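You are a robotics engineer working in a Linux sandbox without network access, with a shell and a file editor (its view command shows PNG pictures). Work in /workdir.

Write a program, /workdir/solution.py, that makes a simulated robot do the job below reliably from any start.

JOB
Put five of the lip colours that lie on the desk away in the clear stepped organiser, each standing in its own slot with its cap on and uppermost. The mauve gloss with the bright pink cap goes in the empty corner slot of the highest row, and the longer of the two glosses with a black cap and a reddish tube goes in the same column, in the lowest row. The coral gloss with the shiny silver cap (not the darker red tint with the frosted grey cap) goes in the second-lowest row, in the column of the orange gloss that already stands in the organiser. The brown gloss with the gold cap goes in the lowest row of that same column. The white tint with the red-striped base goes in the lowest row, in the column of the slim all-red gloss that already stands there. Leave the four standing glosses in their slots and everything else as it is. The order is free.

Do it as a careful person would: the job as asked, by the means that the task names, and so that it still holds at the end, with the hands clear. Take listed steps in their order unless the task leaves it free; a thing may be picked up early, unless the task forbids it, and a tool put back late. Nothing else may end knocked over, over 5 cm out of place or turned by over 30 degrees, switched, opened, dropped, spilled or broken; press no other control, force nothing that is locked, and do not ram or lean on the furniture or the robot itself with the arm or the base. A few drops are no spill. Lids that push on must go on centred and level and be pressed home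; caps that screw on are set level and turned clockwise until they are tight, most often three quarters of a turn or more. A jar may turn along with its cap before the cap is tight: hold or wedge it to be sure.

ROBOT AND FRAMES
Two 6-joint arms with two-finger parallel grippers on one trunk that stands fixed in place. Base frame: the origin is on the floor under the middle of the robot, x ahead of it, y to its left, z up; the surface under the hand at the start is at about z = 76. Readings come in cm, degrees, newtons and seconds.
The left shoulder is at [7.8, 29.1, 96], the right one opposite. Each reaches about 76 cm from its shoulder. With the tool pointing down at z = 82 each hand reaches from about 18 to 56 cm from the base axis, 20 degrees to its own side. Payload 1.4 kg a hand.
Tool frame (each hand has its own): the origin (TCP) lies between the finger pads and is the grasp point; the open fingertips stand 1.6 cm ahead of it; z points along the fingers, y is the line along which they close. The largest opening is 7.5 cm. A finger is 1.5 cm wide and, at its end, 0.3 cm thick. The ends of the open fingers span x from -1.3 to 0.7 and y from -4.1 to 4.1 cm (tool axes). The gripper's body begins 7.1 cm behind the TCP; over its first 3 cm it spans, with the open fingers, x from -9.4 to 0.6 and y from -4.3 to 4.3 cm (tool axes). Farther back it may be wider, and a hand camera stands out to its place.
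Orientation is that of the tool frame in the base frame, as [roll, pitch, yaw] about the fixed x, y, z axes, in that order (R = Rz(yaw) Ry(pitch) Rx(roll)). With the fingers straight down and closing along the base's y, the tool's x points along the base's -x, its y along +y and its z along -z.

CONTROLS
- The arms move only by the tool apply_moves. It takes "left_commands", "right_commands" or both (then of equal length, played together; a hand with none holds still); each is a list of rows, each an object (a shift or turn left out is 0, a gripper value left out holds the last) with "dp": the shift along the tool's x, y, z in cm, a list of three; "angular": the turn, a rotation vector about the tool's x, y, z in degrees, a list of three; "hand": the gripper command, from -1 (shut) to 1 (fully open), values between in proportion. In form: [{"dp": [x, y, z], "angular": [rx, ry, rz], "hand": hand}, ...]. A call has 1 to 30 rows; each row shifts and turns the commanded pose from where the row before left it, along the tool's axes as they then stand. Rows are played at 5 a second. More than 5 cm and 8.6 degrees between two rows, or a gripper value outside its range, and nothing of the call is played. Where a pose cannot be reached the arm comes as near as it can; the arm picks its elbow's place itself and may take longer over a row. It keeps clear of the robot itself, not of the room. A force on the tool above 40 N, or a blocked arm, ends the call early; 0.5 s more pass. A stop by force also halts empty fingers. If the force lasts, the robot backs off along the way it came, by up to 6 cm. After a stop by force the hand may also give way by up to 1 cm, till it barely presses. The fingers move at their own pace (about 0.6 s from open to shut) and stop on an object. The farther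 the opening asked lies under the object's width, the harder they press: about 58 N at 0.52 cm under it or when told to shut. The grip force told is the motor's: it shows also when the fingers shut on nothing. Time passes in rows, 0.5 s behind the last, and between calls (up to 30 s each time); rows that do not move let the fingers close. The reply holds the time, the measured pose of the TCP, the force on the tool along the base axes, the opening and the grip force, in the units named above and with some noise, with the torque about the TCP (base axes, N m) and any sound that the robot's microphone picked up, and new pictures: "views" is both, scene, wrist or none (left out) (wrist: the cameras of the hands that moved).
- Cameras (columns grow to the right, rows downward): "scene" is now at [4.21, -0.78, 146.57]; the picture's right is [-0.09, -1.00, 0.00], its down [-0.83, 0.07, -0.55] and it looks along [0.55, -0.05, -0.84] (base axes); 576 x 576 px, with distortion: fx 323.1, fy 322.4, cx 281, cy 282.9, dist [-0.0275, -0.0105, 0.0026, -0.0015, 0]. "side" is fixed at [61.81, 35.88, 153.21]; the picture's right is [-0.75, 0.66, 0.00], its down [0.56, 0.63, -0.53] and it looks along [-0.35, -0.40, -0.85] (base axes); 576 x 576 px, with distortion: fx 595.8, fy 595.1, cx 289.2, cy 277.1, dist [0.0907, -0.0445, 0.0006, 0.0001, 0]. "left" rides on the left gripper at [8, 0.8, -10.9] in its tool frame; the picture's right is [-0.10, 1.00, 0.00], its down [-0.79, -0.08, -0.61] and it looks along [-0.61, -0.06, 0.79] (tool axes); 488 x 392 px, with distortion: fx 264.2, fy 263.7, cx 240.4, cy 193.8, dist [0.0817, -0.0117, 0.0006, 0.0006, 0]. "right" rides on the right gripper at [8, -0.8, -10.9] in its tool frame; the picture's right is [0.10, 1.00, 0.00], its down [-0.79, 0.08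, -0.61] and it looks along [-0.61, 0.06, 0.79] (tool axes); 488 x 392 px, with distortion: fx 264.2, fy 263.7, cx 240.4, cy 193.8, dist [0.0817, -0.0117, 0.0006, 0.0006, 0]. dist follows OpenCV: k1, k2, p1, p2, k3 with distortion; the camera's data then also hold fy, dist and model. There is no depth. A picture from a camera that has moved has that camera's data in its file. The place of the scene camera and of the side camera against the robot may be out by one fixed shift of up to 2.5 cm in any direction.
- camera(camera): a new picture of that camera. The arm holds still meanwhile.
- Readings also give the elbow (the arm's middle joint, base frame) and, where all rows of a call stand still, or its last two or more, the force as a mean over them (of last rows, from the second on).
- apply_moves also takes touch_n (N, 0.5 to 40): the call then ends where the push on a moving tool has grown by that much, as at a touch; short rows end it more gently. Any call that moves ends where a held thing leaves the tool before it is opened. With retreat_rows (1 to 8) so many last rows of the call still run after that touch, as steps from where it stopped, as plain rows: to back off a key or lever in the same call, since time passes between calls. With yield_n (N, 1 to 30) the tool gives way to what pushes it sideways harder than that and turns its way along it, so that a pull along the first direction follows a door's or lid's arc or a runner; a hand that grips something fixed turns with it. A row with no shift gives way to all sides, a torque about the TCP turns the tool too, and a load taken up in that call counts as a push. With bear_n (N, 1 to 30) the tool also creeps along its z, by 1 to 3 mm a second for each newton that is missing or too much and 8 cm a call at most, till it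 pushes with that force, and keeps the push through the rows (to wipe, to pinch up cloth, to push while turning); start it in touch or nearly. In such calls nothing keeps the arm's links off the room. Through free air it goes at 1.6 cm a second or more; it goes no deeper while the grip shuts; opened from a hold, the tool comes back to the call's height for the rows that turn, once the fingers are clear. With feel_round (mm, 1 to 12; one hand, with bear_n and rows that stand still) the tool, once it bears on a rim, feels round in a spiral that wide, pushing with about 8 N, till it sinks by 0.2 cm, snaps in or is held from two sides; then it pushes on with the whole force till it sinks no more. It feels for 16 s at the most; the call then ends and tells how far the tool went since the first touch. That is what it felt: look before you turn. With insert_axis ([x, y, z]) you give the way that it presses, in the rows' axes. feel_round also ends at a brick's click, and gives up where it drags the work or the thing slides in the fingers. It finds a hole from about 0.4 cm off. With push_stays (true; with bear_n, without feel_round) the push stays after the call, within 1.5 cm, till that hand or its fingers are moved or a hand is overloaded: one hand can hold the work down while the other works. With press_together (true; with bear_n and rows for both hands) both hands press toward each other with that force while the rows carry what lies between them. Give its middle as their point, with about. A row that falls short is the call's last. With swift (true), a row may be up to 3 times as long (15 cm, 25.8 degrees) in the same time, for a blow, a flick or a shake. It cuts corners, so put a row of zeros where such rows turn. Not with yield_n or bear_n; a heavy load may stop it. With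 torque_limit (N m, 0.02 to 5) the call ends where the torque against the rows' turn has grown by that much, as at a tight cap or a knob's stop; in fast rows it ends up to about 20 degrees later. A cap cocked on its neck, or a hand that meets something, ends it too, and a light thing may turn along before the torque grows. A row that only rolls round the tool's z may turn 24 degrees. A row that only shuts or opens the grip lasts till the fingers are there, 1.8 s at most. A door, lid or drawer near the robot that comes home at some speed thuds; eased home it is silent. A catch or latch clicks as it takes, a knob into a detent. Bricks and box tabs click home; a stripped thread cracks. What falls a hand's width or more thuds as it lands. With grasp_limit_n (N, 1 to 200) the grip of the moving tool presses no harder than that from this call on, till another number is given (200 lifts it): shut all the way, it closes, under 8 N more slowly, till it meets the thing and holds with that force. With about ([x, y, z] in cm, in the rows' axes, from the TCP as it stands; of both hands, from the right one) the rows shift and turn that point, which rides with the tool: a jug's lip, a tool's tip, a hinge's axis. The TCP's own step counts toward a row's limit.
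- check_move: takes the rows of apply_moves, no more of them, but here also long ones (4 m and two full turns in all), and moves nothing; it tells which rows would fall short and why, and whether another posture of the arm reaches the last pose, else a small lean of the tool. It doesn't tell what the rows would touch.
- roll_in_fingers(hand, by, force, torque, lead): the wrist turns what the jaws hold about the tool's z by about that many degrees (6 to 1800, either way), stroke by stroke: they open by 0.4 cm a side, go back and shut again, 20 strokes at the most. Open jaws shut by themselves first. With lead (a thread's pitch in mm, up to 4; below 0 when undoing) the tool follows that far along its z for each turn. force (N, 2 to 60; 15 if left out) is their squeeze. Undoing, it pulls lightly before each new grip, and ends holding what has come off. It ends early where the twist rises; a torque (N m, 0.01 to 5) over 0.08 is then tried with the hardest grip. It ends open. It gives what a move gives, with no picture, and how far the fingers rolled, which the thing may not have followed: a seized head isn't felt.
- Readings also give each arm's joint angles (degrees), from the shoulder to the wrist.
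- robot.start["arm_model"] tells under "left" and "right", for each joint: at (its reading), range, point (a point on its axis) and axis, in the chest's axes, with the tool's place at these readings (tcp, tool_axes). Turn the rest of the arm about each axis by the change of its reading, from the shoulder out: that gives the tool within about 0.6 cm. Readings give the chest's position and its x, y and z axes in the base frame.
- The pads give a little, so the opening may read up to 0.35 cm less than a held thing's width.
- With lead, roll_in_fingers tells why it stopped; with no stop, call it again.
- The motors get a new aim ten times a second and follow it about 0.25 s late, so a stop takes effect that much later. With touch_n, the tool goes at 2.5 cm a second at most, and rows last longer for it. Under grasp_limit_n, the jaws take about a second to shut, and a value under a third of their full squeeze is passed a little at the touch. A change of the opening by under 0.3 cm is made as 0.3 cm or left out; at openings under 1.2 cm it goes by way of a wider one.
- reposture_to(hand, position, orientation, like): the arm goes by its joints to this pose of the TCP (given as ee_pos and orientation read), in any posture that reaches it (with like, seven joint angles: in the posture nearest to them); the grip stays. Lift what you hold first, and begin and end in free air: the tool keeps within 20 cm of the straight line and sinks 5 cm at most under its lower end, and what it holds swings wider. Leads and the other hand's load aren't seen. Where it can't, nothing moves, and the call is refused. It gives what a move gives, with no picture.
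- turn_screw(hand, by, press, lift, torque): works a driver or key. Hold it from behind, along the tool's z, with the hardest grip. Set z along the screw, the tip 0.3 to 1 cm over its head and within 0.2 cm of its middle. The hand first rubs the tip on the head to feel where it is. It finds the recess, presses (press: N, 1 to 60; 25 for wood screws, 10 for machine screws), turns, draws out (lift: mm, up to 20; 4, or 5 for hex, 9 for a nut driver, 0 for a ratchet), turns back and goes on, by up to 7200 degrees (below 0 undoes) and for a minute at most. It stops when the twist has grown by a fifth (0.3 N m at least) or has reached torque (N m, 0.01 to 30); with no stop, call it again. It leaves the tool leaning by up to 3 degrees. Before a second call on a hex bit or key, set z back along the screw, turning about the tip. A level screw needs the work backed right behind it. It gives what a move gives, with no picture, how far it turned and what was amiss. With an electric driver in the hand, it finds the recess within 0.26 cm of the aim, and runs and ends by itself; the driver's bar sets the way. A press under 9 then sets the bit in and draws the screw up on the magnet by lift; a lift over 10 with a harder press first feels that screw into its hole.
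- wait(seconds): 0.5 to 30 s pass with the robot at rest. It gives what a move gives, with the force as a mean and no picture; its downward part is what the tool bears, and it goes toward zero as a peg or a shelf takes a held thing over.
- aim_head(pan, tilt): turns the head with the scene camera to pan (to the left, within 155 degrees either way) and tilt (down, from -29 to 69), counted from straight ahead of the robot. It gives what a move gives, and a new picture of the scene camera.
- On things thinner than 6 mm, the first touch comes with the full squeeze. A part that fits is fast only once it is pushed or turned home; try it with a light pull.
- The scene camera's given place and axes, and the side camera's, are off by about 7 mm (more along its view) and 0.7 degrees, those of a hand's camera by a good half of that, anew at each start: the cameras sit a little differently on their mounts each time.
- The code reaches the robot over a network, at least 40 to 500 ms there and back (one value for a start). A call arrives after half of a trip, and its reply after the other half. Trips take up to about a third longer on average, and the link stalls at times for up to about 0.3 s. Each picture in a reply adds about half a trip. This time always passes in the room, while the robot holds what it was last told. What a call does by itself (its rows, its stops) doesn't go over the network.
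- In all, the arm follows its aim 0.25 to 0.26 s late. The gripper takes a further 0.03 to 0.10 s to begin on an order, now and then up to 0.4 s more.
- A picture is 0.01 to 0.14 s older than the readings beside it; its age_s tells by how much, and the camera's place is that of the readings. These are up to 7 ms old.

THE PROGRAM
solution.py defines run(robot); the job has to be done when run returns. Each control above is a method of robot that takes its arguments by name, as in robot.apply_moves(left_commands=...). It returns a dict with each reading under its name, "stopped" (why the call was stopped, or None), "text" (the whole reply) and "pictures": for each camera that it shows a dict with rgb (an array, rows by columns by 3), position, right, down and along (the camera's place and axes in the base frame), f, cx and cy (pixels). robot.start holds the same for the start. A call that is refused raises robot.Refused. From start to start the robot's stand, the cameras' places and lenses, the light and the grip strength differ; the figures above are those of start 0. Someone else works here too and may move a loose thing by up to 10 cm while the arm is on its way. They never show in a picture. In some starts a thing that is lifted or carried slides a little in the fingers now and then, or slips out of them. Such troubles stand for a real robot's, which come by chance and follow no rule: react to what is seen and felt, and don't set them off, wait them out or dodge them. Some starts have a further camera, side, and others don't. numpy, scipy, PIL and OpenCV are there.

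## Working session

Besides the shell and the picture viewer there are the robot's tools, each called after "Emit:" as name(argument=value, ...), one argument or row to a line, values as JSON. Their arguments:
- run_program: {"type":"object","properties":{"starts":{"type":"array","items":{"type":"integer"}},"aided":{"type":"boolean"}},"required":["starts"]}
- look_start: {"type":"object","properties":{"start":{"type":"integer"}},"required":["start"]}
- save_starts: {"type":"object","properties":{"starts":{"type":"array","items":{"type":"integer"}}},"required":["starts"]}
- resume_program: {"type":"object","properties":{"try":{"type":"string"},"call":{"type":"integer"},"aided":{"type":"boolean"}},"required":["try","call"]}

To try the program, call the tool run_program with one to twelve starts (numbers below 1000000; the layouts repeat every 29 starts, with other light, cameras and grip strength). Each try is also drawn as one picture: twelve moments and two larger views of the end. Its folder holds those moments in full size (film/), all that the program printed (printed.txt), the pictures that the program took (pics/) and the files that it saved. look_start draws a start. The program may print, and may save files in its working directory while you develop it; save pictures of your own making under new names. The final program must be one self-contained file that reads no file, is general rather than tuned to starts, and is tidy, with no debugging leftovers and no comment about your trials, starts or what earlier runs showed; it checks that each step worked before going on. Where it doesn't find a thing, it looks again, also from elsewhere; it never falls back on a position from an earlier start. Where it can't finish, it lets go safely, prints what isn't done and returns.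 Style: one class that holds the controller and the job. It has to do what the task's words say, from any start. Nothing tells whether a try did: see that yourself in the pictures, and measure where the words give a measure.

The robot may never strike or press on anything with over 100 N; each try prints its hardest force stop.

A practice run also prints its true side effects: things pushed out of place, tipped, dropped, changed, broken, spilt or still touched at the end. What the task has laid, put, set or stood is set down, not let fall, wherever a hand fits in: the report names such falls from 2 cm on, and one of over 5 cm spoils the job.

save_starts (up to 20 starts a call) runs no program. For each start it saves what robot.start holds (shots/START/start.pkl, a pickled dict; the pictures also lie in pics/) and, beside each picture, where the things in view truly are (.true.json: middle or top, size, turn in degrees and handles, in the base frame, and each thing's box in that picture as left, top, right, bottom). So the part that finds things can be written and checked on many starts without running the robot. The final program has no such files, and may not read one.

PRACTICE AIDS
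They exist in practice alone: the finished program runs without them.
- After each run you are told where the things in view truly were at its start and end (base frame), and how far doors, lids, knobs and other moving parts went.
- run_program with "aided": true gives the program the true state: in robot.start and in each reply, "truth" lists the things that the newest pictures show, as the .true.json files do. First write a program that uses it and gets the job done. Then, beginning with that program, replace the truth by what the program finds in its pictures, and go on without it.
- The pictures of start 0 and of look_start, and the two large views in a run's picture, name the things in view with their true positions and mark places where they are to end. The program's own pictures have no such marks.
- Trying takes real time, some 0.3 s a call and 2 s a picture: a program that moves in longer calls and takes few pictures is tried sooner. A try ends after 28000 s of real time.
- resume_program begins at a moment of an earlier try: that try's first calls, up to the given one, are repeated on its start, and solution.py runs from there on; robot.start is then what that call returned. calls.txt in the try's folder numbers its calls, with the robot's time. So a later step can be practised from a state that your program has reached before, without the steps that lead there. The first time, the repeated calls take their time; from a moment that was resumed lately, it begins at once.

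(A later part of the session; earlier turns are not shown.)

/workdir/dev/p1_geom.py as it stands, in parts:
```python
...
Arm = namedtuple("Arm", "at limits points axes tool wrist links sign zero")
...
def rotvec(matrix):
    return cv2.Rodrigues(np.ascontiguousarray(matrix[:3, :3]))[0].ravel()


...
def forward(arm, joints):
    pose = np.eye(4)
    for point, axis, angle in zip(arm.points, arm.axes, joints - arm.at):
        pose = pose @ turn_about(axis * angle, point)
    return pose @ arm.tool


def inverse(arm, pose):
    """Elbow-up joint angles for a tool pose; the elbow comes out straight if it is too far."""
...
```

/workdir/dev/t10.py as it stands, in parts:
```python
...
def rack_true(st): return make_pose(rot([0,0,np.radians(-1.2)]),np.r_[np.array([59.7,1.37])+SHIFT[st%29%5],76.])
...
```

```bash
cd /workdir; cat dev/p2_rack.py; cat dev/t10.py; cat dev/t11.py
```

```text
# ---------------------------------------------------------------- seeing the organiser

def rim_model():
    """Points along the organiser's bright edges, their directions, and which of them are real.

    The others continue the grid by one slot all round, where nothing should be seen.
    """
    xs = np.r_[WALL_X[0] - PITCH, WALL_X, WALL_X[-1] + PITCH]
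    ys = np.r_[WALL_Y[0] + PITCH, WALL_Y, WALL_Y[-1] - PITCH]
    zs = np.r_[2 * RIM_Z[0] - RIM_Z[1], RIM_Z, RIM_Z[-1] + 1]
    edges = []
    for i, j in itertools.product(range(len(xs)), range(len(ys))):
        corner = np.array([xs[i], ys[j], zs[i]])
        on_row, on_column = 0 < i <= len(WALL_X), 0 < j <= len(WALL_Y)
        if on_column and i <= len(WALL_X):
            edges.append((corner, [xs[i + 1], ys[j], zs[i + 1]], 0 < i <= ROWS))
        if 0 < i <= ROWS and j <= len(WALL_Y):
            edges.append((corner, [xs[i], ys[j + 1], zs[i]], 0 < j <= COLUMNS))
        if on_row and j in (1, len(WALL_Y)):
            edges.append((corner, corner - 2.5 * UP, True))
    starts, ends, real = (np.array(part) for part in zip(*edges))
    points = starts[:, None] + np.array([0.25, 0.5, 0.75])[:, None] * (ends - starts)[:, None]
    return points.reshape(-1, 3), unit(ends - starts).repeat(3, 0), real.repeat(3)


RIM_POINTS, RIM_DIRECTIONS, RIM_REAL = rim_model()
RIM_MIDDLE = RIM_POINTS[RIM_REAL].mean(0)


def slot_floor(row, column):
    return np.array([WALL_X[row:row + 2].mean(), WALL_Y[column:column + 2].mean(), FLOOR_Z[row]])


def curvature(view):
    """Second derivatives of the picture's brightness, in which thin bright lines stand out."""
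    grey = blur(np.log(view.rgb.mean(2) + 20), 1.1)
    return -np.dstack([cv2.Sobel(grey, -1, 2, 0, ksize=1), cv2.Sobel(grey, -1, 1, 1, ksize=1) / 4,
                       cv2.Sobel(grey, -1, 0, 2, ksize=1)]) / 0.016


def rim_pixels(view, which=RIM_REAL):
    """Pixels and line normals of the rim points, for a view placed in the organiser's frame."""
    pixels = project(view, RIM_POINTS[which])
    along = unit(project(view, RIM_POINTS[which] + 0.1 * RIM_DIRECTIONS[which]) - pixels)
    return pixels, along[:, ::-1] * [-1, 1]


def line_strength(curves, pixels, normals):
    along = normals[..., ::-1] * [-1, 1]
    mean = sum(sample(curves, pixels + step * along) for step in (-2, 0, 2)) / 3
    nx, ny = normals[..., 0], normals[..., 1]
    return mean[..., 0] * nx * nx + 2 * mean[..., 1] * nx * ny + mean[..., 2] * ny * ny


def nearest_rims(view, curves, reach):
    """For each rim point the pixel of the bright line nearby, the line's normal and a weight."""
    pixels, normals = rim_pixels(view)
    steps = np.arange(-reach, reach + 0.1, 0.5)
    strength = line_strength(curves, pixels[:, None] + steps[:, None] * normals[:, None], normals[:, None])
    strength = np.minimum(strength, 3 + 0.1 * strength) * np.exp(-0.25 * (steps / reach) ** 2)
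    best = np.clip(strength.argmax(1), 1, len(steps) - 2)
    before, peak, after = (strength[np.arange(len(best)), best + k] for k in (-1, 0, 1))
    offset = steps[best] + np.clip(0.25 * (before - after) / np.minimum(before - 2 * peak + after, -1e-6), -0.5, 0.5)
    return pixels + offset[:, None] * normals, normals, np.clip(peak, 0, 1) * in_picture(view, pixels)


def rim_misses(view, found):
    pixels, normals, _ = found
    return ((project(view, RIM_POINTS[RIM_REAL]) - pixels) * normals).sum(1)


def fit_rims(view, curves, reaches, spread=(0.1, 2.0)):
    """Move the view, by about spread (turn, shift), until the rims lie on the picture's lines."""
    def moved(x):
        return view._replace(pose=view.pose @ make_pose(rot(x[:3]), x[3:]))

    x, stiffness = np.zeros(6), np.repeat(spread, 3) ** -2.0
    for reach in reaches:
        found = nearest_rims(moved(x), curves, reach)
        for _ in range(3):
            miss, slope = jacobian(lambda x: rim_misses(moved(x), found), x)
            weight = found[2] / (1 + (4 * miss / reach) ** 2)
            x = x - np.linalg.solve(slope.T @ (slope * weight[:, None]) + np.diag(stiffness),
                                    slope.T @ (weight * miss) + stiffness * x)
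    return moved(x)


def rim_evidence(view, curves):
    """Evidence that the organiser is where this view puts it, and the share of its visible rims that show."""
    pixels, normals = rim_pixels(view, slice(None))
    shown = np.clip(line_strength(curves, pixels, normals), -1, 1).reshape(-1, 3).mean(1)
    grey = view.rgb.mean(2)
    visible = in_picture(view, pixels) & (sample(grey, pixels) > 0.45 * np.percentile(grey, 75))
    visible, real = visible.reshape(-1, 3).all(1), RIM_REAL[::3]
    inside, outside = shown[visible & real], shown[visible & ~real]
    evidence = (inside - 0.3).sum() - np.maximum(outside - 0.3, 0).sum()
    return evidence / real.sum(), inside.sum() / max(len(inside), 4)


def search_rims(views, curves, window, keep=10):
    """The best fit of the rims that starts from any of these guesses at one picture's view."""
    across, skew = (curves[..., 0] - curves[..., 2]) / 2, curves[..., 1]
    size = np.hypot(across, skew) + 1e-6
    strength = np.clip((curves[..., 0] + curves[..., 2]) / 2 + size, 0, 1) * np.minimum(size, 0.5)
    lines = blur(np.dstack([across, skew]) * (strength / size)[..., None], 1.2)
    lines = np.pad(lines, ((window,) * 2, (window,) * 2, (0, 0)))
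    windows = sliding_window_view(lines, (2 * window + 1,) * 2, (0, 1))[..., ::2, ::2]
    guesses = []
    for view in views:
        pixels, normals = rim_pixels(view)
        seen = in_picture(view, pixels)
        (u, v), (nx, ny) = np.round(pixels[seen]).astype(int).T, normals[seen].T
        weights = np.c_[nx * nx - ny * ny, 2 * nx * ny].astype(np.float32)
        match = np.tensordot(weights, windows[v, u], 2)
        offset = 2 * np.array(np.unravel_index(match.argmax(), match.shape))[::-1] - window
        guesses.append((match.max(), project(view, RIM_MIDDLE) + offset, view))
    guesses.sort(key=lambda guess: -guess[0])
    fits, tried = [], []
    for _, middle, view in guesses:
        if len(tried) < keep and all(np.linalg.norm(middle - other) > 4 for other in tried):
            tried.append(middle)
            eye = view.pose[:3, 3]
            aimed = turn_about(np.cross(rays(view, middle), unit(RIM_MIDDLE - eye)), eye) @ view.pose
            fits.append(fit_rims(view._replace(pose=aimed), curves, (5, 4, 3, 2, 2)))
    best = max(fits, key=lambda view: rim_evidence(view, curves))
    for _ in range(4):
        steps = [(PITCH * i, PITCH * j, i) for i in (-1, 0, 1) for j in (-1, 0, 1) if i or j]
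        fits = [fit_rims(best._replace(pose=shift(step) @ best.pose), curves, (3, 2, 2)) for step in steps]
        rival = max(fits, key=lambda view: rim_evidence(view, curves))
        if rim_evidence(rival, curves) <= rim_evidence(best, curves):
            break
        best = rival
    return best
import sys,pickle,time,json
exec(open('dev/p1_geom.py').read()+open('dev/p2_rack.py').read())
from scipy.optimize import least_squares
np.set_printoptions(precision=2,suppress=True,linewidth=250)
SHIFT=[(0,0),(5,-5),(5,5),(10,0),(5,0)]
def rack_true(st): return make_pose(rot([0,0,np.radians(-1.2)]),np.r_[np.array([59.7,1.37])+SHIFT[st%29%5],76.])
def rpy(a):
    r,p,y=np.radians(a); return rot([0,0,y])@rot([0,p,0])@rot([r,0,0])
def readpose(r,h): return make_pose(rpy(r[h+'_orientation']),r[h+'_ee_pos'])
def mount(v,tool,opening):
    nom=np.linalg.inv(tool)@v.pose; o=opening/2+.2; tips=np.array([[.62,-o,1.55],[.62,o,1.55]]); w=v._replace(pose=nom)
    px=np.array([find_fingertip(w,u) for u in project(w,tips)])
    r=least_squares(lambda t:(project(w._replace(pose=shift(t)@nom),tips)-px).ravel(),np.zeros(3))
    return shift(r.x)@nom,r.x,np.abs(r.fun).max()
if __name__=='__main__':
  rng=np.random.default_rng(0); out={}
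  for st in range(4):
    L=pickle.load(open(f'runs/004_start{st}/log.pkl','rb')); d=pickle.load(open(f'shots/{st}/start.pkl','rb')); inv=np.linalg.inv(rack_true(st))
    v=view_of(L[0]['pictures']['scene']); cu=curvature(v); t=time.time()
    views=[v._replace(pose=np.linalg.inv(make_pose(rot([0,0,np.radians(a)]),[x,y,76]))@v.pose) for x in range(38,85,7) for y in range(-35,36,7) for a in range(-30,31,3)]
    w=search_rims(views,cu,14); print(st,'head',np.round(rim_evidence(w,cu),2),np.abs(project(w,RIM_MIDDLE)-project(v._replace(pose=inv@v.pose),RIM_MIDDLE)),(v.pose@np.linalg.inv(w.pose))[:3,3],'%.1fs'%(time.time()-t))
    for h in HANDS:
        arm=build_arm(d['arm_model'][h],shift(d['chest position']))
        l=[l for l in L if l['cam']==h and l['tag']=='park'][0]
        M,tt,e=mount(view_of(l['pictures'][h]),readpose(l['read'],h),l['read'][h+'_opening'])
        obs=[]; txt=''
        for i,l in enumerate(L):
            if l['cam']!=h or l['tag'] not in('org','hover'): continue
            v=view_of(l['pictures'][h]); cu=curvature(v); tool=readpose(l['read'],h); t=time.time()
            views=[v._replace(pose=inv@tool@make_pose(rot(rng.normal(size=3)*.055),rng.normal(size=3)*.8)@M) for _ in range(800)]
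            w=search_rims(views,cu,24); ev=rim_evidence(w,cu)
            riv=max(rim_evidence(fit_rims(w._replace(pose=shift(s)@w.pose),cu,(3,2,2)),cu)[0] for s in((2.5,0,1),(-2.5,0,-1),(0,2.5,0),(0,-2.5,0)))
            txt+=' %.2f/%.2f(%.2f)'%(ev[0],riv,ev[1]); obs.append((inverse(arm,tool),w.pose,ev))
        out[st,h]=(arm,M,obs); print('  ',h,'mount',tt,'%.1f'%e,txt,'%.1fs'%(time.time()-t))
  pickle.dump({k:(tuple(a),M,o) for k,(a,M,o) in out.items()},open('dev/obs.pkl','wb'))
import sys; sys.path.insert(0,'dev')
from t10 import *
O=pickle.load(open('dev/obs.pkl','rb'))
for (st,h),(a,M,obs) in O.items():
    arm=Arm(*a); inv=np.linalg.inv(rack_true(st))
    for mode in (0,1):
        def true(x,q):
            r=forward(arm,q)[:3,3]-arm.points[0]; g=np.hypot(*r[:2])/50
            return forward(arm,q+x[:6]+mode*np.array([0,x[6]*g,x[7]*g,0,0,0]))
        def res(x):
            o=[]
            for q,T,ev in obs:
                C=inv@true(x,q)@M@make_pose(rot(x[8:11]),x[11:14])
                o.append(np.r_[(carry(np.linalg.inv(C),RIM_MIDDLE)-carry(np.linalg.inv(T),RIM_MIDDLE))/.1,np.degrees(rotvec(np.linalg.inv(C)@T))/.3])
            return np.r_[np.concatenate(o),x/np.r_[[.1]*8,[.007]*3,[.1]*3]]
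        r=least_squares(res,np.zeros(14),loss='soft_l1'); e=r.fun[:-14].reshape(-1,6)*([.1]*3+[.3]*3)
        q0=inverse(arm,make_pose(tool_axes(0,np.pi/2),[35,SIDE[h]*12,79]))
        print(st,h[0],mode,'rms',np.sqrt((e**2).mean(0)),'off',np.degrees(r.x[:8]),'tcp err pick',true(r.x,q0)[:3,3]-forward(arm,q0)[:3,3],'hover',true(r.x,obs[-2][0])[:3,3]-forward(arm,obs[-2][0])[:3,3])
```

```bash
cd /workdir; cat dev/base.py; cat dev/e2.py; cat dev/vis.py; cat dev/sheet.py
```

```text
import numpy as np, cv2, pickle
def rot(v): return cv2.Rodrigues(np.asarray(v,float))[0]
def rotvec(R): return cv2.Rodrigues(np.asarray(R,float))[0].ravel()
def rpy(a):
    r,p,y=np.radians(a); return rot([0,0,y])@rot([0,p,0])@rot([r,0,0])
def tool(az,down):
    """fingers pointing at azimuth az, `down` degrees below level, camera below/behind"""
    a,b=np.radians([az,down]); h=np.array([np.cos(a),np.sin(a),0]); U=np.array([0,0,1.])
    z=np.cos(b)*h-np.sin(b)*U; x=-(np.sin(b)*h+np.cos(b)*U)
    return np.c_[x,np.cross(z,x),z]
class Base:
    def __init__(s,robot):
        s.r=robot; s.last=robot.start; s.log=[]
        s.cmd={h:s.pose(h) for h in('left','right')}
    def pose(s,h): return np.array(s.last[h+'_ee_pos'],float),rpy(s.last[h+'_orientation'])
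    def rows(s,h,p,R,step=3.,turn=6.,n=None):
        p0,R0=s.cmd[h]; w=rotvec(R0.T@R)
        n=n or max(1,int(np.ceil(max(np.linalg.norm(p-p0)/step,np.degrees(np.linalg.norm(w))/turn))))
        return [dict(dp=((R0@rot(w*i/n)).T@(p-p0)/n).tolist(),angular=np.degrees(w/n).tolist()) for i in range(n)]
    def move(s,h,p,R=None,step=3.,turn=6.,hand=None,still=0,**k):
        p=np.array(p,float); R=s.cmd[h][1] if R is None else R
        rows=s.rows(h,p,R,step,turn)+[{'dp':[0,0,0]} for _ in range(still)]
        if hand is not None: rows[0]['hand']=hand
        for i in range(0,len(rows),30):
            s.last=s.r.apply_moves(**{h+'_commands':rows[i:i+30]},**k)
            if s.last['stopped']: print('STOP',s.last['stopped']); break
        s.cmd[h]=(p,R)
        pp,RR=s.pose(h)
        print(h,'t',s.last['time_s'],'cmd',np.round(p,2),'err',np.round(pp-p,2),'rot',np.round(np.degrees(rotvec(RR@R.T)),1),'F',s.last[h+'_contact_force'],'q',s.last[h+'_joint angles'],'open',s.last[h+'_opening'])
    def snap(s,cam,tag=''):
        r=s.r.camera(camera=cam); d=dict(r); d['read']={k:v for k,v in s.last.items() if k not in('pictures','truth')}; d['cmd']=dict(s.cmd); d['tag']=tag; d['cam']=cam; s.log.append(d); return r
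    def save(s): pickle.dump(s.log,open('log.pkl','wb'))
UP=np.array([0,0,1.])
def unit(v): return v/np.linalg.norm(v)
class Kin:
    def __init__(s,m,chest):
        idx=[0,1,3,4,5,6]
        pt=np.array(m['point'])[idx]+chest; ax=np.array(m['axis'])[idx]
        s.rng=np.array(m['range'])[idx]
        p=np.array(m['tcp'])+chest; R=np.array(m['tool_axes']).T
        W=pt[5]+ax[5]*((pt[4]-pt[5])@ax[5])
        s.W=R.T@(W-p); s.base=pt[0]; s.sh=np.array([np.linalg.norm((pt[1]-pt[0])[:2]),pt[1][2]-pt[0][2]])
        s.L=[np.linalg.norm(pt[2]-pt[1]),np.linalg.norm(pt[3]-pt[2]),np.linalg.norm(W-pt[3])]
        s.sign=np.array([np.sign(ax[0][2]),1,1,1,np.sign(ax[4]@np.cross(R[:,2],ax[1])),np.sign(ax[5]@R[:,2])])
        s.zero=0; s.zero=np.array(m['at'])[idx]-s.ik(p,R)
    def ik(s,p,R):
        W=p+R@s.W-s.base; az=np.arctan2(W[1],W[0]); h=np.array([np.cos(az),np.sin(az),0]); n=np.cross(UP,h)
        z=R[:,2]; pit=np.arctan2(-z[2],z@h); d=np.cos(pit)*h-np.sin(pit)*UP
        r,u=np.array([W@h,W[2]])-s.sh-s.L[2]*np.array([np.cos(pit),-np.sin(pit)])
        a,b=s.L[:2]; c=(r*r+u*u-a*a-b*b)/(2*a*b)
        if abs(c)>1: return np.full(6,np.nan)
        bend=np.arccos(c); up=-np.arctan2(u,r)-np.arctan2(b*np.sin(bend),a+b*c)
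        k=np.cross(d,n); side=np.arcsin(z@n); x0=-k
        roll=np.arctan2(np.cross(x0,R[:,0])@z,x0@R[:,0])
        return s.zero+s.sign*np.degrees([az,up,bend,pit-up-bend,side,roll])
    def margin(s,p,R):
        q=s.ik(p,R)
        if np.isnan(q[0]): return -99
        return min((q-s.rng[:,0]).min(),(s.rng[:,1]-q).min(),q[2]-s.zero[2]-10)
def lookpose(cam,target,tilt_in_view=18,roll=0):
    """tool pose that puts the camera at cam with target `tilt_in_view` deg above the picture's middle"""
    d=np.array(target,float)-cam; az=np.degrees(np.arctan2(d[1],d[0])); dn=np.degrees(np.arctan2(-d[2],np.hypot(*d[:2])))
    R=tool(az,dn+37.6-tilt_in_view)
    return np.array(cam)-R@[8,0,-10.9],R
def run(robot):
    b=Base(robot); K={h:Kin(robot.start['arm_model'][h],np.array(robot.start['chest position'])) for h in('left','right')}
    T={t['name']:t for t in robot.start['truth']}
    for h in ('left','right'):
        if b.pose(h)[0][2]<90: print('low start',h,b.pose(h))
    b.move('left',[22,40,98],tool(20,90)); b.move('right',[22,-40,98],tool(-20,90))
    robot.aim_head(pan=0,tilt=55); r=b.snap('scene','survey')
    T={t['name']:t for t in r['truth']}
    O=np.array(T['front row fourth slot']['top'])+[3.7,1.2,3.7]
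    def go(h,p,R,tag,**k):
        if K[h].margin(np.array(p,float),R)<3: print('skip',tag); return
        b.move(h,p,R,**k); b.snap(h,tag)
    for h,sg in (('left',1),('right',-1)):
        b.snap(h,'park')
        for az,el,D,tv in ((10,45,30,18),(10,30,22,18),(35,35,26,18),(60,30,26,18),(60,40,32,22),(35,45,34,22),(-15,35,28,18)):
            for D in range(D,50,2):
                p,R=lookpose(O-D*tool(-sg*az,el)[:,2],O,tv)
                if K[h].margin(p,R)>4: break
            go(h,p,R,'org')
        S=np.array(T['front row first slot' if h=='left' else 'front row sixth slot']['top'])
        go(h,S+[-3,0,14],tool(-sg*20,35),'hover')
        go(h,S+[-1,0,10],tool(-sg*20,35),'hover',hand=-0.55)
        go(h,S+[-6,0,16],tool(-sg*20,50),'hover',hand=1)
        names=['pink-cap lip gloss','long red black-cap lip gloss','red-striped lip tint'] if h=='left' else ['gold-cap lip gloss','silver-cap lip gloss','red-striped lip tint']
        for n in names:
            c=np.array(T[n]['centre'])
            go(h,c+[2,0,9],tool(0,85),'tube '+n)
            go(h,c+[2,0,4],tool(0,88),'tube '+n)
        b.move(h,[30,sg*20,95],tool(0,90))
        b.move(h,[22,sg*40,98],tool(sg*20,90))
    # look at the left hand from the right
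    b.move('left',[40,12,95],tool(0,60),hand=-0.5)
    p,R=lookpose(np.array([34,-22,100.]),[33,12,100],16); go('right',p,R,'hand')
    b.snap('scene','hand')
    b.move('left',[40,12,95],tool(0,60),hand=-1,still=4); b.snap('left','shut')
    b.save()
import numpy as np, cv2, itertools
from collections import namedtuple
from scipy.ndimage import map_coordinates
UP=np.array([0,0,1.])
def rot(v): return cv2.Rodrigues(np.asarray(v,float))[0]
def rotvec(R): return cv2.Rodrigues(np.asarray(R,float))[0].ravel()
def unit(v): return v/np.linalg.norm(v,axis=-1,keepdims=True)
def rpy(a):
    r,p,y=np.radians(a); return rot([0,0,y])@rot([0,p,0])@rot([r,0,0])
View=namedtuple('View','rgb pos axes focal centre dist')
def view_of(p):
    A=np.c_[p['right'],p['down'],p['along']]; u,_,v=np.linalg.svd(A)
    return View(np.asarray(p['rgb'],np.float32),np.array(p['position'],float),u@v,np.array([p['f'],p.get('fy',p['f'])]),np.array([p['cx'],p['cy']]),np.array(p.get('dist',np.zeros(5)),float))
def distort(v,n):
    x,y=n[...,0],n[...,1]; k1,k2,p1,p2,k3=v.dist; r=np.minimum(x*x+y*y,2.5); g=1+r*(k1+r*(k2+r*k3))
    return np.stack([x*g+2*p1*x*y+p2*(r+2*x*x),y*g+2*p2*x*y+p1*(r+2*y*y)],-1)
def project(v,P):
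    c=(P-v.pos)@v.axes
    return distort(v,c[...,:2]/np.maximum(c[...,2:],1e-3))*v.focal+v.centre
def rays(v,px):
    d=(np.asarray(px,float)-v.centre)/v.focal; n=d.copy()
    for _ in range(8): n+=d-distort(v,n)
    return unit(np.concatenate([n,np.ones_like(n[...,:1])],-1))@v.axes.T
def sample(im,px,fill=0.):
    px=np.asarray(px,np.float32); flat=px.reshape(-1,2); n=len(flat); w=1024; pad=(-n)%w
    m=np.concatenate([flat,np.zeros((pad,2),np.float32)]).reshape(-1,w,2)
    o=cv2.remap(im,m,None,cv2.INTER_LINEAR,borderMode=cv2.BORDER_CONSTANT,borderValue=(fill,)*4)
    return o.reshape(-1,*im.shape[2:])[:n].reshape(px.shape[:-1]+im.shape[2:])
def nudged(v,x,about):
    R=rot(x[:3]); return v._replace(pos=about+R@(v.pos-about)+x[3:6],axes=R@v.axes)

GEO=dict(h=np.array([2.5,3.49,4.51,5.53,6.26]),a=np.array([-5.04,-2.5,0,2.5,5.05]),b=np.linspace(-7.5,7.5,7))
def rim_points(per=3,geo=GEO):
    a,b,h=geo['a'],geo['b'],geo['h']; f=(np.arange(per)+1)/(per+1); P=[];D=[];F=[]
    for i in range(5):
        for j in range(7):
            p=np.array([a[i],b[j],h[i]])
            if i<4:
                d=np.array([a[i+1],b[j],h[i+1]])-p
                for t in f: P.append(p+t*d); D.append(unit(d)); F.append(j)
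            if j<6:
                d=np.array([0,b[j+1]-b[j],0])
                for t in f: P.append(p+t*d); D.append(unit(d)); F.append(7+i)
            if j in (0,6):
                for t in (0.6,1.3,2.0): P.append(p-t*UP); D.append(UP); F.append(12)
    P,D,F=np.array(P),np.array(D),np.array(F)
    return P,D,F
def hessian(gray,s):
    g=cv2.GaussianBlur(gray,(0,0),s)
    k=dict(ksize=1)
    return np.dstack([cv2.Sobel(g,-1,2,0,**k),cv2.Sobel(g,-1,1,1,**k)/4,cv2.Sobel(g,-1,0,2,**k)])*s*s
def normals(v,P,D):
    u=project(v,P); t=unit(project(v,P+0.1*D)-u); return u,np.stack([-t[...,1],t[...,0]],-1)
def ridge_at(H,px,n):
    h=sample(H,px); return -(h[...,0]*n[...,0]**2+2*h[...,1]*n[...,0]*n[...,1]+h[...,2]*n[...,1]**2)
def loggray(v): return np.log(v.rgb.mean(2)+20)
def peaks(resp,offs):
    k=np.clip(resp.argmax(1),1,len(offs)-2); i=np.arange(len(k)); a,b,c=resp[i,k-1],resp[i,k],resp[i,k+1]
    return offs[k]+(offs[1]-offs[0])*np.clip(0.5*(a-c)/np.minimum(a-2*b+c,-1e-9),-1,1),b
def measure_rims(v,H,P,D,reach):
    u,n=normals(v,P,D); t=np.stack([n[:,1],-n[:,0]],-1); offs=np.arange(-reach,reach+.1,.5)
    px=u[:,None,None]+offs[None,:,None,None]*n[:,None,None]+np.array([-2,0,2])[None,None,:,None]*t[:,None,None]
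    r=ridge_at(H,px,n[:,None,None]).mean(2)
    o,s=peaks(np.minimum(r,0.06+0.1*r)*np.exp(-0.25*(offs/reach)**2),offs)
    return u+o[:,None]*n,n,np.clip(s/0.015,0,1)
def refine_grid(v,H,P,D,reaches=(5,4,3,2,2),v0=None):
    c=P.mean(0); x=np.zeros(6); prior=np.array([1/.1]*3+[1/2.]*3)
    for reach in reaches:
        w=nudged(v,x,c); tgt,n,s=measure_rims(w,H,P,D,reach)
        for _ in range(3):
            f=lambda x:((project(nudged(v,x,c),P)-tgt)*n).sum(1)
            r=f(x); J=np.stack([(f(x+e*1e-4)-r)/1e-4 for e in np.eye(6)],1)
            wt=s/(1+(r/(0.25*reach))**2)
            x=x-np.linalg.solve(J.T@(J*wt[:,None])+np.diag(prior**2),J.T@(wt*r)+prior**2*x)
    w=nudged(v,x,c); u,n=normals(w,P,D)
    return w,np.clip(ridge_at(H,u,n)/0.02,-1,1).mean(),np.sqrt((wt*r*r).sum()/wt.sum())
def search_grid(v,P,D,F,span=9,spread=1.5,keep=8):
    c=P.mean(0); dist=np.linalg.norm(c-v.pos); z=unit(c-v.pos); x=unit(np.cross(z,UP)); A=np.c_[x,np.cross(z,x),z]
    f=min(dist*6.5,v.focal[0]); m=int(f*np.radians(span)); half=np.array([int(f*11/dist),int(f*8/dist)])
    W,Hh=2*(half+m); virt=View(None,v.pos,A,np.array([f,f]),(half+m).astype(float),np.zeros(5))
    px=project(v,v.pos+rays(virt,np.stack(np.meshgrid(np.arange(W),np.arange(Hh)),-1)))
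    g=loggray(v); Hf=hessian(g,1.1)
    fam=(F>=7)*1+(F>=12); maps=[]
    lam=-(Hf[...,0]+Hf[...,2])/2+np.hypot((Hf[...,0]-Hf[...,2])/2,Hf[...,1])
    u,n=normals(v,P,D)
    for k in (0,1,2):
        d=D[fam==k][0]; X=v.pos+dist*rays(v,np.stack(np.meshgrid(np.arange(g.shape[1]),np.arange(g.shape[0])),-1)[::8,::8])
        nn=normals(v,X,d)[1]; q=cv2.resize(np.dstack([nn[...,0]**2,2*nn[...,0]*nn[...,1],nn[...,1]**2]).astype(np.float32),g.shape[::-1])
        r=np.clip(-(Hf*q).sum(2)/0.02,-1,1)
        r=cv2.GaussianBlur(np.maximum(r,0),(0,0),1.2); r-=cv2.GaussianBlur(r,(0,0),6)
        maps.append(sample(r,px))
    out=[]
    for off in itertools.product((-spread,0,spread),repeat=3):
        pos=v.pos+A@np.array(off)*[1,1,1]; z2=unit(c-pos); A2=rot(np.cross(z,z2))@A
        for roll in np.radians([-6,-4,-2,0,2,4,6]):
            A3=A2@rot([0,0,roll]); u=np.round(project(virt._replace(pos=pos,axes=A3),P)-m).astype(int)
            ok=(u>=0).all(1)&(u<2*half).all(1); S=0
            for k in (0,1,2):
                T=np.zeros(2*half[::-1],np.float32); uu=u[ok&(fam==k)]; np.add.at(T,(uu[:,1],uu[:,0]),1)
                S=S+cv2.matchTemplate(maps[k],T,cv2.TM_CCORR)
            for _ in range(3):
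                _,val,_,loc=cv2.minMaxLoc(S); out.append((val,loc,pos,A3)); cv2.circle(S,loc,4,-99,-1)
    out.sort(key=lambda o:-o[0]); picked=[]; res=[]
    for val,loc,pos,A3 in out:
        if any(np.hypot(loc[0]-l[0],loc[1]-l[1])<4 for l in picked): continue
        picked.append(loc); seen=rays(virt,np.array(loc)+half)
        R=A3@A.T@rot(np.cross(seen,z))
        res.append(refine_grid(v._replace(pos=pos,axes=R@v.axes),Hf,P,D))
        if len(picked)>=keep: break
    res.sort(key=lambda r:-r[1]); return res
def placed(c,yaw,per=3,geo=GEO):
    P,D,F=rim_points(per,geo); R=rot([0,0,yaw]); return P@R.T+c,D@R.T,F
def draw(v,pts,col=(255,0,0),s=3,im=None):
    if im is None: im=cv2.resize(np.clip(v.rgb*1.4,0,255).astype(np.uint8),None,fx=s,fy=s,interpolation=cv2.INTER_CUBIC)
    for u in pts: cv2.circle(im,tuple(np.round((u+.5)*s-.5).astype(int).tolist()),1,col,-1)
    return im
SHIFT=[(0,0),(5,-5),(5,5),(10,0),(5,0)]
def true_org(start): return np.r_[np.array([59.7,1.37])+SHIFT[start%29%5],76.],np.radians(-1.2)

def find_tips(v,expect):
    """pixel of each fingertip: the topmost point of the dark blade near the expected pixel"""
    g=cv2.GaussianBlur(v.rgb.mean(2),(0,0),0.7); out=[]
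    for u in expect:
        x0,y0=int(u[0])-45,int(u[1])-45; win=cv2.resize(g[y0:y0+130,x0:x0+90],None,fx=4,fy=4,interpolation=cv2.INTER_CUBIC)
        lo=np.percentile(win[-120:],15); hi=np.percentile(win[:200],60)
        n,lab,st,_=cv2.connectedComponentsWithStats((win<(lo+hi)/2).astype(np.uint8))
        k=1+st[1:,4].argmax(); top=st[k,1]; ys,xs=np.nonzero(lab[top:top+10]==k)
        out.append([x0+(xs.mean()+.5)/4-.5,y0+(top+.5)/4-.5,(lab[top+24]==k).sum()/4])
    return np.array(out)

DESK_Z=76.
def ortho(v,x0,y0,nx,ny,res,z):
    X,Y=np.meshgrid(x0+res*np.arange(nx),y0+res*np.arange(ny))
    return sample(v.rgb,project(v,np.dstack([X,Y,0*X+z])))
def desk_colour(im,res):
    """smooth estimate of the bare desk's colour under a top-down picture"""
    k=max(1,int(round(0.5/res))); s=cv2.resize(im,None,fx=1/k,fy=1/k,interpolation=cv2.INTER_AREA); lum=s.mean(2)
    ref=np.median(s[lum>=np.percentile(lum[lum>0],50)],axis=0); est=np.ones_like(s)*ref
    for tol,sig in ((0.4,12),(0.15,6),(0.08,4)):
        r=s/est; l=r.mean(2); w=((abs(l-1)<tol)&(np.ptp(r,axis=2)<0.12*l)).astype(np.float32)
        est=(cv2.GaussianBlur(s*w[...,None],(0,0),sig)+0.01*est)/(cv2.GaussianBlur(w,(0,0),sig)[...,None]+0.01)
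    return cv2.resize(est,im.shape[1::-1])
def tones(r):
    l=r.mean(-1); k=1/(l+0.3)
    return np.stack([l,(r[...,0]-r[...,1])*k,(r[...,2]-r[...,1])*k],-1).astype(np.float32)
import pickle,sys,numpy as np,cv2
def sheet(ims,cols,path,scale=1,gain=1.0):
    h=max(i.shape[0] for i in ims); w=max(i.shape[1] for i in ims)
    rows=(len(ims)+cols-1)//cols
    M=np.zeros((rows*h,cols*w,3),np.uint8)
    for k,i in enumerate(ims):
        i=np.clip(i.astype(float)*gain,0,255).astype(np.uint8)
        M[k//cols*h:k//cols*h+i.shape[0],k%cols*w:k%cols*w+i.shape[1]]=i
        cv2.putText(M,str(k),(k%cols*w+3,k//cols*h+14),0,0.5,(255,255,0),1)
    if scale!=1: M=cv2.resize(M,None,fx=scale,fy=scale,interpolation=cv2.INTER_CUBIC if scale>1 else cv2.INTER_AREA)
    cv2.imwrite(path,M[...,::-1])
if __name__=='__main__':
    L=pickle.load(open(sys.argv[1],'rb'))
    idx=eval(sys.argv[2]); cols=int(sys.argv[3]); sc=float(sys.argv[4]) if len(sys.argv)>4 else 1
    sheet([L[i]['pictures'][L[i]['cam']]['rgb'] for i in idx],cols,'viz/a.png',sc,1.4)
```

View /workdir/start0/pics/000_scene.png

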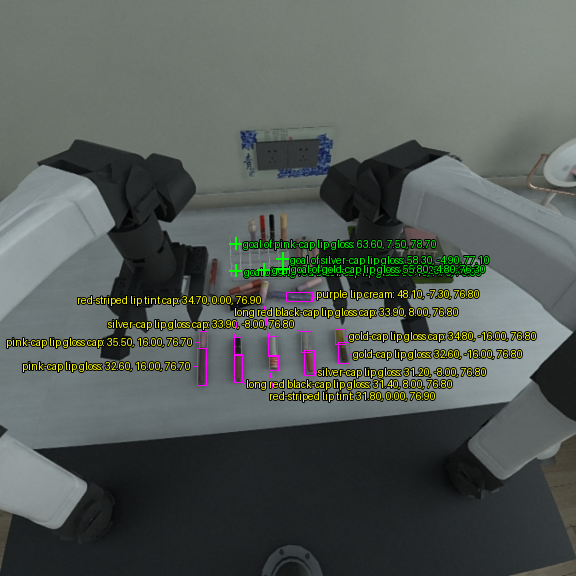

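```bash
cd /workdir; python dev/t11.py
```

```text
0 l 0 rms [0.1  0.12 0.08 0.4  0.33 0.14] off [ 0.2  -0.03  0.71 -0.69  0.64 -2.37  0.    0.  ] tcp err pick [-0.13  0.33 -0.26] hover [-0.11  0.25 -0.23]
0 l 1 rms [0.11 0.11 0.06 0.39 0.33 0.13] off [ 0.22 -2.61  2.87 -0.74  0.67 -2.38  2.46 -2.02] tcp err pick [-0.34  0.44  0.01] hover [-0.1   0.24 -0.26]
0 r 0 rms [0.1  0.15 0.06 0.39 0.23 0.18] off [ 0.16  0.58 -0.17  0.4   0.66 -3.92  0.   -0.  ] tcp err pick [-0.15 -0.49 -0.26] hover [ 0.   -0.38 -0.51]
0 r 1 rms [0.1  0.14 0.05 0.38 0.23 0.17] off [ 0.21 -2.32  1.41  0.36  0.75 -3.91  2.65 -1.4 ] tcp err pick [-0.22 -0.53  0.16] hover [-0.02 -0.37 -0.52]
1 l 0 rms [0.1  0.12 0.09 0.2  0.37 0.22] off [ 0.44 -0.69  1.13 -0.68  1.56  2.21 -0.    0.  ] tcp err pick [-0.16  0.14 -0.05] hover [-0.29 -0.04  0.14]
1 l 1 rms [0.1  0.09 0.06 0.18 0.38 0.24] off [ 0.46 -2.37  4.93 -0.67  1.6   2.2   1.63 -3.35] tcp err pick [-0.92  0.55 -0.17] hover [-0.24 -0.08  0.01]
1 r 0 rms [0.11 0.31 0.08 0.32 0.28 0.12] off [-0.39 -0.51  1.33 -0.8  -0.67 -0.56  0.    0.  ] tcp err pick [-0.33 -0.26 -0.13] hover [-0.27 -0.35 -0.17]
1 r 1 rms [0.1  0.31 0.07 0.31 0.28 0.12] off [-0.38 -2.01  3.27 -0.82 -0.66 -0.57  1.37 -1.74] tcp err pick [-0.63 -0.41 -0.04] hover [-0.26 -0.34 -0.19]
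2 l 0 rms [0.5  1.49 0.61 2.14 0.3  1.  ] off [ 0.46 -6.06  8.91 -8.4  -0.28  3.   -0.    0.  ] tcp err pick [-0.85 -0.17  0.25] hover [-1.56 -0.31  2.23]
2 l 1 rms [0.5  1.48 0.61 2.13 0.3  0.99] off [ 0.47  0.64  3.27 -8.35 -0.28  3.   -6.17  5.15] tcp err pick [-0.23 -0.52 -0.45] hover [-1.63 -0.3   2.33]
2 r 0 rms [0.14 0.41 0.15 0.66 0.23 0.46] off [ 0.45 -2.54  4.46 -3.7   2.96  6.24 -0.    0.  ] tcp err pick [-0.33 -0.39 -0.23] hover [-0.54 -0.23  0.69]
2 r 1 rms [0.13 0.37 0.14 0.61 0.23 0.46] off [ 0.51 -0.51  4.72 -3.64  3.25  6.41 -1.61 -0.31] tcp err pick [-0.61 -0.59 -0.76] hover [-0.52 -0.22  0.71]
3 l 0 rms [0.1  0.08 0.09 0.11 0.25 0.15] off [-0.13  0.61 -0.33  1.06 -0.24 -3.5   0.    0.  ] tcp err pick [-0.34  0.47 -0.16] hover [-0.14  0.42 -0.72]
3 l 1 rms [0.1  0.07 0.07 0.12 0.25 0.15] off [-0.11 -1.62  1.59  0.94 -0.16 -3.53  1.77 -1.45] tcp err pick [-0.57  0.6   0.13] hover [-0.14  0.42 -0.75]
3 r 0 rms [0.15 1.08 0.5  1.65 0.26 0.44] off [-0.43 -4.88  8.62 -7.62 -0.14 -0.24  0.    0.  ] tcp err pick [-0.98 -0.78 -0.3 ] hover [-0.66 -0.78  1.35]
3 r 1 rms [0.15 1.08 0.49 1.66 0.25 0.39] off [-0.46 -7.6   9.7  -8.07 -0.12 -0.26  1.91 -0.3 ] tcp err pick [-0.97 -0.8   0.18] hover [-0.78 -0.88  1.3 ]
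```

```bash
cd /workdir; cat > dev/t12.py <<'E'
import sys; sys.path.insert(0,'dev')
from t10 import *
O=pickle.load(open('dev/obs.pkl','rb'))
for key in [(2,'left'),(2,'right'),(3,'right'),(1,'right'),(0,'left')]:
    st,h=key; a,M,obs=O[key]; arm=Arm(*a); T0=rack_true(st); print(key)
    for q,T,ev in obs:
        tool=T0@T@np.linalg.inv(M); rd=forward(arm,q)
        dq=np.degrees(inverse(arm,tool)-q)
        print(' ev',np.round(ev,2),'q',np.degrees(q).round(0),'dq',dq.round(1),'dp',tool[:3,3]-rd[:3,3],'dr(tool)',np.degrees(rotvec(rd[:3,:3].T@tool[:3,:3])).round(1))
E
python dev/t12.py
```

```text
(2, 'left')
 ev [0.28 0.7 ] q [25. 58. 27. 72. 96. 14.] dq [  1.  -14.8  23.  -19.2   0.5   3.3] dp [ 0.57 -1.42  3.33] dr(tool) [  2.9 -10.6  -3.6]
 ev [0.31 0.75] q [25. 45. 71. 24. 99. 12.] dq [  0.7 -10.3  15.7 -13.6   0.1   3. ] dp [-1.55 -0.23  2.7 ] dr(tool) [ 2.3 -7.8 -3.9]
 ev [0.54 0.88] q [ 18.  44.  68.  35.  81. -13.] dq [ 0.7 -6.3 10.6 -9.7  0.1  3. ] dp [-0.8  -0.65  0.96] dr(tool) [-0.7 -5.2 -1.5]
 ev [0.47 0.84] q [ 10.  49.  58.  44.  61. -42.] dq [  0.3  -7.8  13.5 -11.3  -0.1   2.7] dp [-0.94 -0.26  0.97] dr(tool) [-2.9 -3.8  0.2]
 ev [0.33 0.86] q [ 10.  56.  30.  72.  64. -45.] dq [  0.4 -12.4  18.6 -15.4  -0.    2.7] dp [ 0.33 -0.58  2.98] dr(tool) [-5.4 -6.   1.7]
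 ev [0.53 0.84] q [ 17.  42.  49.  61.  81. -15.] dq [  0.9  -8.8  16.6 -11.2   0.7   3.5] dp [-1.63 -0.41 -0.41] dr(tool) [-1.  -3.1 -2.2]
 ev [0.56 0.9 ] q [ 33.  52.  45.  56. 115.  41.] dq [  1.1  -8.8  16.3 -12.7   0.3   3.4] dp [-0.85 -0.8   0.49] dr(tool) [ 3.7 -3.6 -4.8]
 ev [0.3  0.81] q [ 18.  30. 100.  -5.  89.  -1.] dq [ 0.7 -4.7  7.4 -8.   0.3  2.8] dp [-1.12 -0.45  1.63] dr(tool) [ 0.3 -5.3 -2.3]
 ev [0.42 0.81] q [ 17.  37.  98. -10.  88.  -1.] dq [ 0.6 -4.6  7.9 -9.1  0.   2.7] dp [-1.05 -0.53  1.8 ] dr(tool) [ 0.5 -5.8 -2.1]
 ev [0.53 0.88] q [19. 31. 86. 24. 89. -1.] dq [ 0.6 -5.4  8.2 -8.1  0.1  3. ] dp [-0.76 -0.5   1.21] dr(tool) [ 0.3 -5.4 -2.5]
(2, 'right')
 ev [0.52 0.83] q [ 38.  64.  32.  47. 107.  22.] dq [ 0.7 -6.3 11.3 -9.5  1.6  5. ] dp [0.11 0.82 1.37] dr(tool) [-0.7 -4.5  5.9]
 ev [0.56 0.88] q [31. 63. 30. 52. 88. -3.] dq [ 0.8 -6.6 13.3 -9.1  1.8  5.2] dp [-0.61  0.53  0.16] dr(tool) [ 1.3 -2.4  4.5]
 ev [0.6  0.96] q [ 24.  63.  31.  51.  68. -29.] dq [ 0.6 -6.6 12.8 -8.3  1.5  5. ] dp [-0.75  0.24  0.22] dr(tool) [ 1.9 -1.1  3.8]
 ev [0.55 0.91] q [ 32.  42.  82.   3. 100.   7.] dq [ 0.5 -2.3  4.7 -4.8  1.5  4.8] dp [-0.6   0.17  0.43] dr(tool) [ 0.7 -2.5  5. ]
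 ev [0.55 0.88] q [32. 47. 80. -1. 99.  7.] dq [ 0.8 -2.4  4.9 -4.8  1.3  4.8] dp [-0.81  0.43  0.52] dr(tool) [ 0.3 -2.4  4.8]
 ev [0.59 0.9 ] q [33. 45. 63. 34. 99. 10.] dq [ 0.7 -2.9  5.4 -4.7  1.8  5.3] dp [-0.43  0.4   0.34] dr(tool) [ 0.8 -2.6  5.1]
(3, 'right')
 ev [0.5  0.85] q [ 31.  62.  34.  46. 103.  17.] dq [  1.1  -8.2  14.3 -12.9   1.4   0.4] dp [0.15 1.1  2.13] dr(tool) [-1.4 -6.8  1.2]
 ev [0.58 0.89] q [24. 59. 33. 53. 84. -9.] dq [  1.1  -8.9  17.1 -11.6   1.2   0.5] dp [-0.86  0.47  0.42] dr(tool) [ 1.1 -3.3 -0.7]
 ev [0.62 0.95] q [ 12.  59.  30.  61.  62. -40.] dq [  0.6 -11.7  21.  -14.2   1.1   0.2] dp [-0.72  0.12  1.09] dr(tool) [ 3.3 -2.7 -2.6]
 ev [0.59 0.93] q [25. 44. 75.  6. 93.  2.] dq [ 0.8 -3.6  9.  -7.   1.  -0.1] dp [-1.63 -0.1  -0.65] dr(tool) [ 0.2 -1.6 -0.5]
 ev [0.59 0.91] q [24. 52. 71.  3. 93.  2.] dq [ 1.  -3.8  7.3 -7.1  1.  -0. ] dp [-0.9   0.47  1.03] dr(tool) [-0.  -3.6 -0.4]
 ev [0.6 0.9] q [26. 50. 55. 36. 94.  4.] dq [ 1.  -5.   9.2 -7.7  1.2  0.4] dp [-0.64  0.48  0.66] dr(tool) [ 0.3 -3.6 -0.1]
(1, 'right')
 ev [0.55 0.88] q [28. 53. 29. 73. 97. 17.] dq [-0.1 -3.4  8.8 -5.2 -0.2 -0.5] dp [-0.2  -0.23 -1.03] dr(tool) [-0.1  0.2 -0.4]
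 ev [0.53 0.86] q [ 28.  48.  64.  28. 101.  14.] dq [-0.2 -0.5  1.8 -1.5 -0.9 -1. ] dp [-0.16 -0.14 -0.38] dr(tool) [-0.7  0.  -0.8]
 ev [0.61 0.92] q [ 21.  46.  63.  38.  82. -11.] dq [-0.1 -0.7  1.7 -1.1 -0.3 -0.6] dp [-0.18 -0.17 -0.22] dr(tool) [-0.2 -0.1 -0.5]
 ev [0.59 0.96] q [ 13.  51.  54.  45.  63. -38.] dq [-0.3 -0.6  1.1 -0.7 -0.4 -0.7] dp [-0.02 -0.26  0.06] dr(tool) [-0.  -0.4 -0.5]
 ev [0.56 0.97] q [ 11.  55.  27.  73.  64. -43.] dq [-0.  -1.5  2.5 -1.3 -0.2 -0.3] dp [-0.12 -0.02  0.21] dr(tool) [ 0.  -0.3 -0.4]
 ev [0.59 0.92] q [ 21.  46.  42.  64.  83. -13.] dq [ 0.1 -1.4  2.7 -1.6  0.1 -0.2] dp [-0.2  -0.05 -0.09] dr(tool) [ 0.1 -0.2 -0.3]
 ev [0.51 0.81] q [ 35.  60.  31.  64. 116.  44.] dq [-0.1 -3.3  7.9 -5.3  0.1 -0.7] dp [-0.06 -0.21 -0.58] dr(tool) [-0.4 -0.5 -0.3]
 ev [0.57 0.93] q [22. 32. 98. -4. 91.  1.] dq [-0.3 -0.4  1.3 -0.9 -0.7 -0.8] dp [-0.23 -0.3  -0.29] dr(tool) [-0.4  0.  -0.6]
 ev [0.5  0.82] q [21. 38. 96. -9. 90.  1.] dq [-0.3 -0.5  1.5 -1.1 -0.8 -0.9] dp [-0.29 -0.22 -0.19] dr(tool) [-0.6 -0.2 -0.7]
 ev [0.6  0.91] q [23. 33. 84. 24. 92.  2.] dq [-0.4 -0.7  1.6 -1.  -0.6 -0.7] dp [-0.23 -0.36 -0.25] dr(tool) [-0.3  0.  -0.4]
(0, 'left')
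 ev [0.51 0.82] q [32. 45. 49. 61. 99. 21.] dq [ 0.9 -2.2  5.6 -4.2  1.8 -2.2] dp [-0.26  0.02 -0.58] dr(tool) [-1.  -1.5  2.9]
 ev [0.52 0.85] q [ 33.  42.  77.  24. 104.  18.] dq [ 0.2  0.4  0.6 -1.   1.1 -2.9] dp [ 0.09  0.33 -0.55] dr(tool) [-0.9 -0.3  3. ]
 ev [0.52 0.83] q [26. 36. 79. 30. 85. -7.] dq [ 0.7 -0.2  1.2 -1.3  1.4 -2.6] dp [-0.06 -0.03 -0.33] dr(tool) [-1.  -0.1  3.2]
 ev [0.53 0.86] q [ 17.  38.  77.  32.  64. -35.] dq [ 0.5 -0.6  1.5 -1.3  1.2 -2.6] dp [-0.01 -0.02 -0.25] dr(tool) [-0.8  0.4  3.1]
 ev [0.51 0.86] q [ 17.  38.  62.  54.  67. -38.] dq [ 0.6 -1.3  2.7 -2.1  1.4 -2.3] dp [-0.04 -0.03 -0.21] dr(tool) [-1.1  0.3  3.1]
 ev [0.49 0.81] q [26. 33. 64. 54. 85. -8.] dq [ 0.9 -1.2  2.8 -2.1  1.8 -2.1] dp [-0.19  0.01 -0.37] dr(tool) [-1.5 -0.2  2.9]
 ev [0.53 0.86] q [ 41.  50.  49.  59. 118.  50.] dq [ 0.4 -0.4  2.4 -2.2  1.4 -2.6] dp [-0.06  0.18 -0.59] dr(tool) [-0.5 -1.1  2.9]
 ev [0.5  0.84] q [ 27.  25. 108.  -7.  96.   4.] dq [ 0.5  0.4  0.7 -1.1  1.  -2.9] dp [-0.06  0.05 -0.4 ] dr(tool) [-0.5 -0.2  3.2]
 ev [0.46 0.8 ] q [ 26.  32. 107. -13.  95.   3.] dq [ 0.4  0.3  0.4 -0.8  0.7 -3.1] dp [-0.04  0.07 -0.3 ] dr(tool) [-0.4 -0.1  3.3]
 ev [0.55 0.85] q [28. 26. 94. 21. 95.  6.] dq [ 0.4  0.2  0.6 -0.7  1.  -2.7] dp [-0.01  0.12 -0.4 ] dr(tool) [-0.7  0.   3. ]
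```

```bash
cd /workdir
python - <<'E'
import pickle,numpy as np
L=pickle.load(open('runs/004_start0/log.pkl','rb'))
for t in L[0]['truth']: print(t)
print(L[3]['pictures']['left']['position'],L[3]['pictures']['left']['right'])
d=pickle.load(open('shots/0/start.pkl','rb')); print(d['arm_model']['left']['range'])
Z=[]
for s in range(32):
    d=pickle.load(open(f'shots/{s}/start.pkl','rb')); Z.append(d['left_ee_pos']+d['right_ee_pos']+d['left_orientation']+d['right_orientation'])
np.set_printoptions(precision=0,suppress=True,linewidth=200); Z=np.array(Z); Z[:,6:]=(Z[:,6:]+[180,0,180,180,0,180]+180)%360-180; print(Z.min(0),Z.max(0),sep='\n')
E
```

```text
{'name': 'pink-cap lip gloss', 'centre': [32.6, 16.0, 76.7], 'size': [1.4, 1.4, 9.2], 'yaw': -90.0, 'tilt': 90, 'foot_top_z': [76.0, 77.4]}
{'name': 'back row first slot', 'top': [63.6, 7.5, 78.7], 'size': [2.3, 2.3], 'yaw': -91.0}
{'name': 'silver-cap lip gloss', 'centre': [31.2, -8.0, 76.8], 'size': [1.5, 1.5, 6.4], 'yaw': -90.0, 'tilt': 90, 'foot_top_z': [76.0, 77.5]}
{'name': 'second row sixth slot', 'top': [58.3, -4.9, 77.1], 'size': [2.3, 2.3], 'yaw': -91.0}
{'name': 'long red black-cap lip gloss', 'centre': [31.4, 8.0, 76.8], 'size': [1.6, 1.6, 6.8], 'yaw': -90.0, 'tilt': 90, 'foot_top_z': [76.0, 77.6]}
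{'name': 'front row first slot', 'top': [56.1, 7.7, 76.3], 'size': [2.3, 2.3], 'yaw': -91.0}
{'name': 'red-striped lip tint', 'centre': [31.8, 0.0, 76.9], 'size': [1.8, 1.8, 3.7], 'yaw': -90.0, 'tilt': 90, 'foot_top_z': [76.0, 77.8]}
{'name': 'front row fourth slot', 'top': [55.9, 0.2, 76.3], 'size': [2.3, 2.3], 'yaw': -91.0}
{'name': 'gold-cap lip gloss', 'centre': [32.6, -16.0, 76.8], 'size': [1.7, 1.6, 5.2], 'yaw': -90.0, 'tilt': 90, 'foot_top_z': [76.0, 77.6]}
{'name': 'front row sixth slot', 'top': [55.8, -4.8, 76.3], 'size': [2.3, 2.3], 'yaw': -91.0}
{'name': 'gold-cap lip gloss cap', 'centre': [34.8, -16.0, 76.8], 'size': [1.7, 1.6, 6.2], 'yaw': -90.0, 'tilt': 90, 'foot_top_z': [76.0, 77.6]}
{'name': 'pink-cap lip gloss cap', 'centre': [35.5, 16.0, 76.7], 'size': [1.4, 1.4, 9.9], 'yaw': -90.0, 'tilt': 90, 'foot_top_z': [76.0, 77.4]}
{'name': 'teal hair claw', 'centre': [51.8, -45.9, 78.7], 'size': [5.6, 1.8, 4.1], 'yaw': -86.0, 'tilt': 0, 'foot_top_z': [76.7, 80.7]}
{'name': 'maroon hair claw', 'centre': [53.1, -34.1, 78.8], 'size': [7.3, 1.9, 4.3], 'yaw': -98.0, 'tilt': 0, 'foot_top_z': [76.7, 80.9]}
{'name': 'teal hair claw jaw', 'centre': [53.8, -45.7, 78.0], 'moves': 'turns', 'axis': [0.07, -1.0, 0.0], 'pivot': [52.8, -45.8, 79.3], 'now': -0.0, 'shut_open': [0.0, 50.0]}
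{'name': 'maroon hair claw jaw', 'centre': [55.1, -34.4, 78.1], 'moves': 'turns', 'axis': [-0.14, -0.99, 0.0], 'pivot': [54.1, -34.3, 79.4], 'now': -0.0, 'shut_open': [0.0, 50.0]}
[40.86  5.44 90.65] [0.2439 0.9678 0.0619]
[[-148.0, 173.0], [-88.0, 118.0], [0.0, 0.0], [2.0, 175.0], [-88.0, 88.0], [2.0, 178.0], [-118.0, 118.0]]
[ 26.   6.  98.  25. -17.  98.  -1.  -1.  -0.  -1.  -0.  -0.]
[ 32.  47. 103.  32.  -6. 103.   1.   1.   0.   1.   1.   0.]
```

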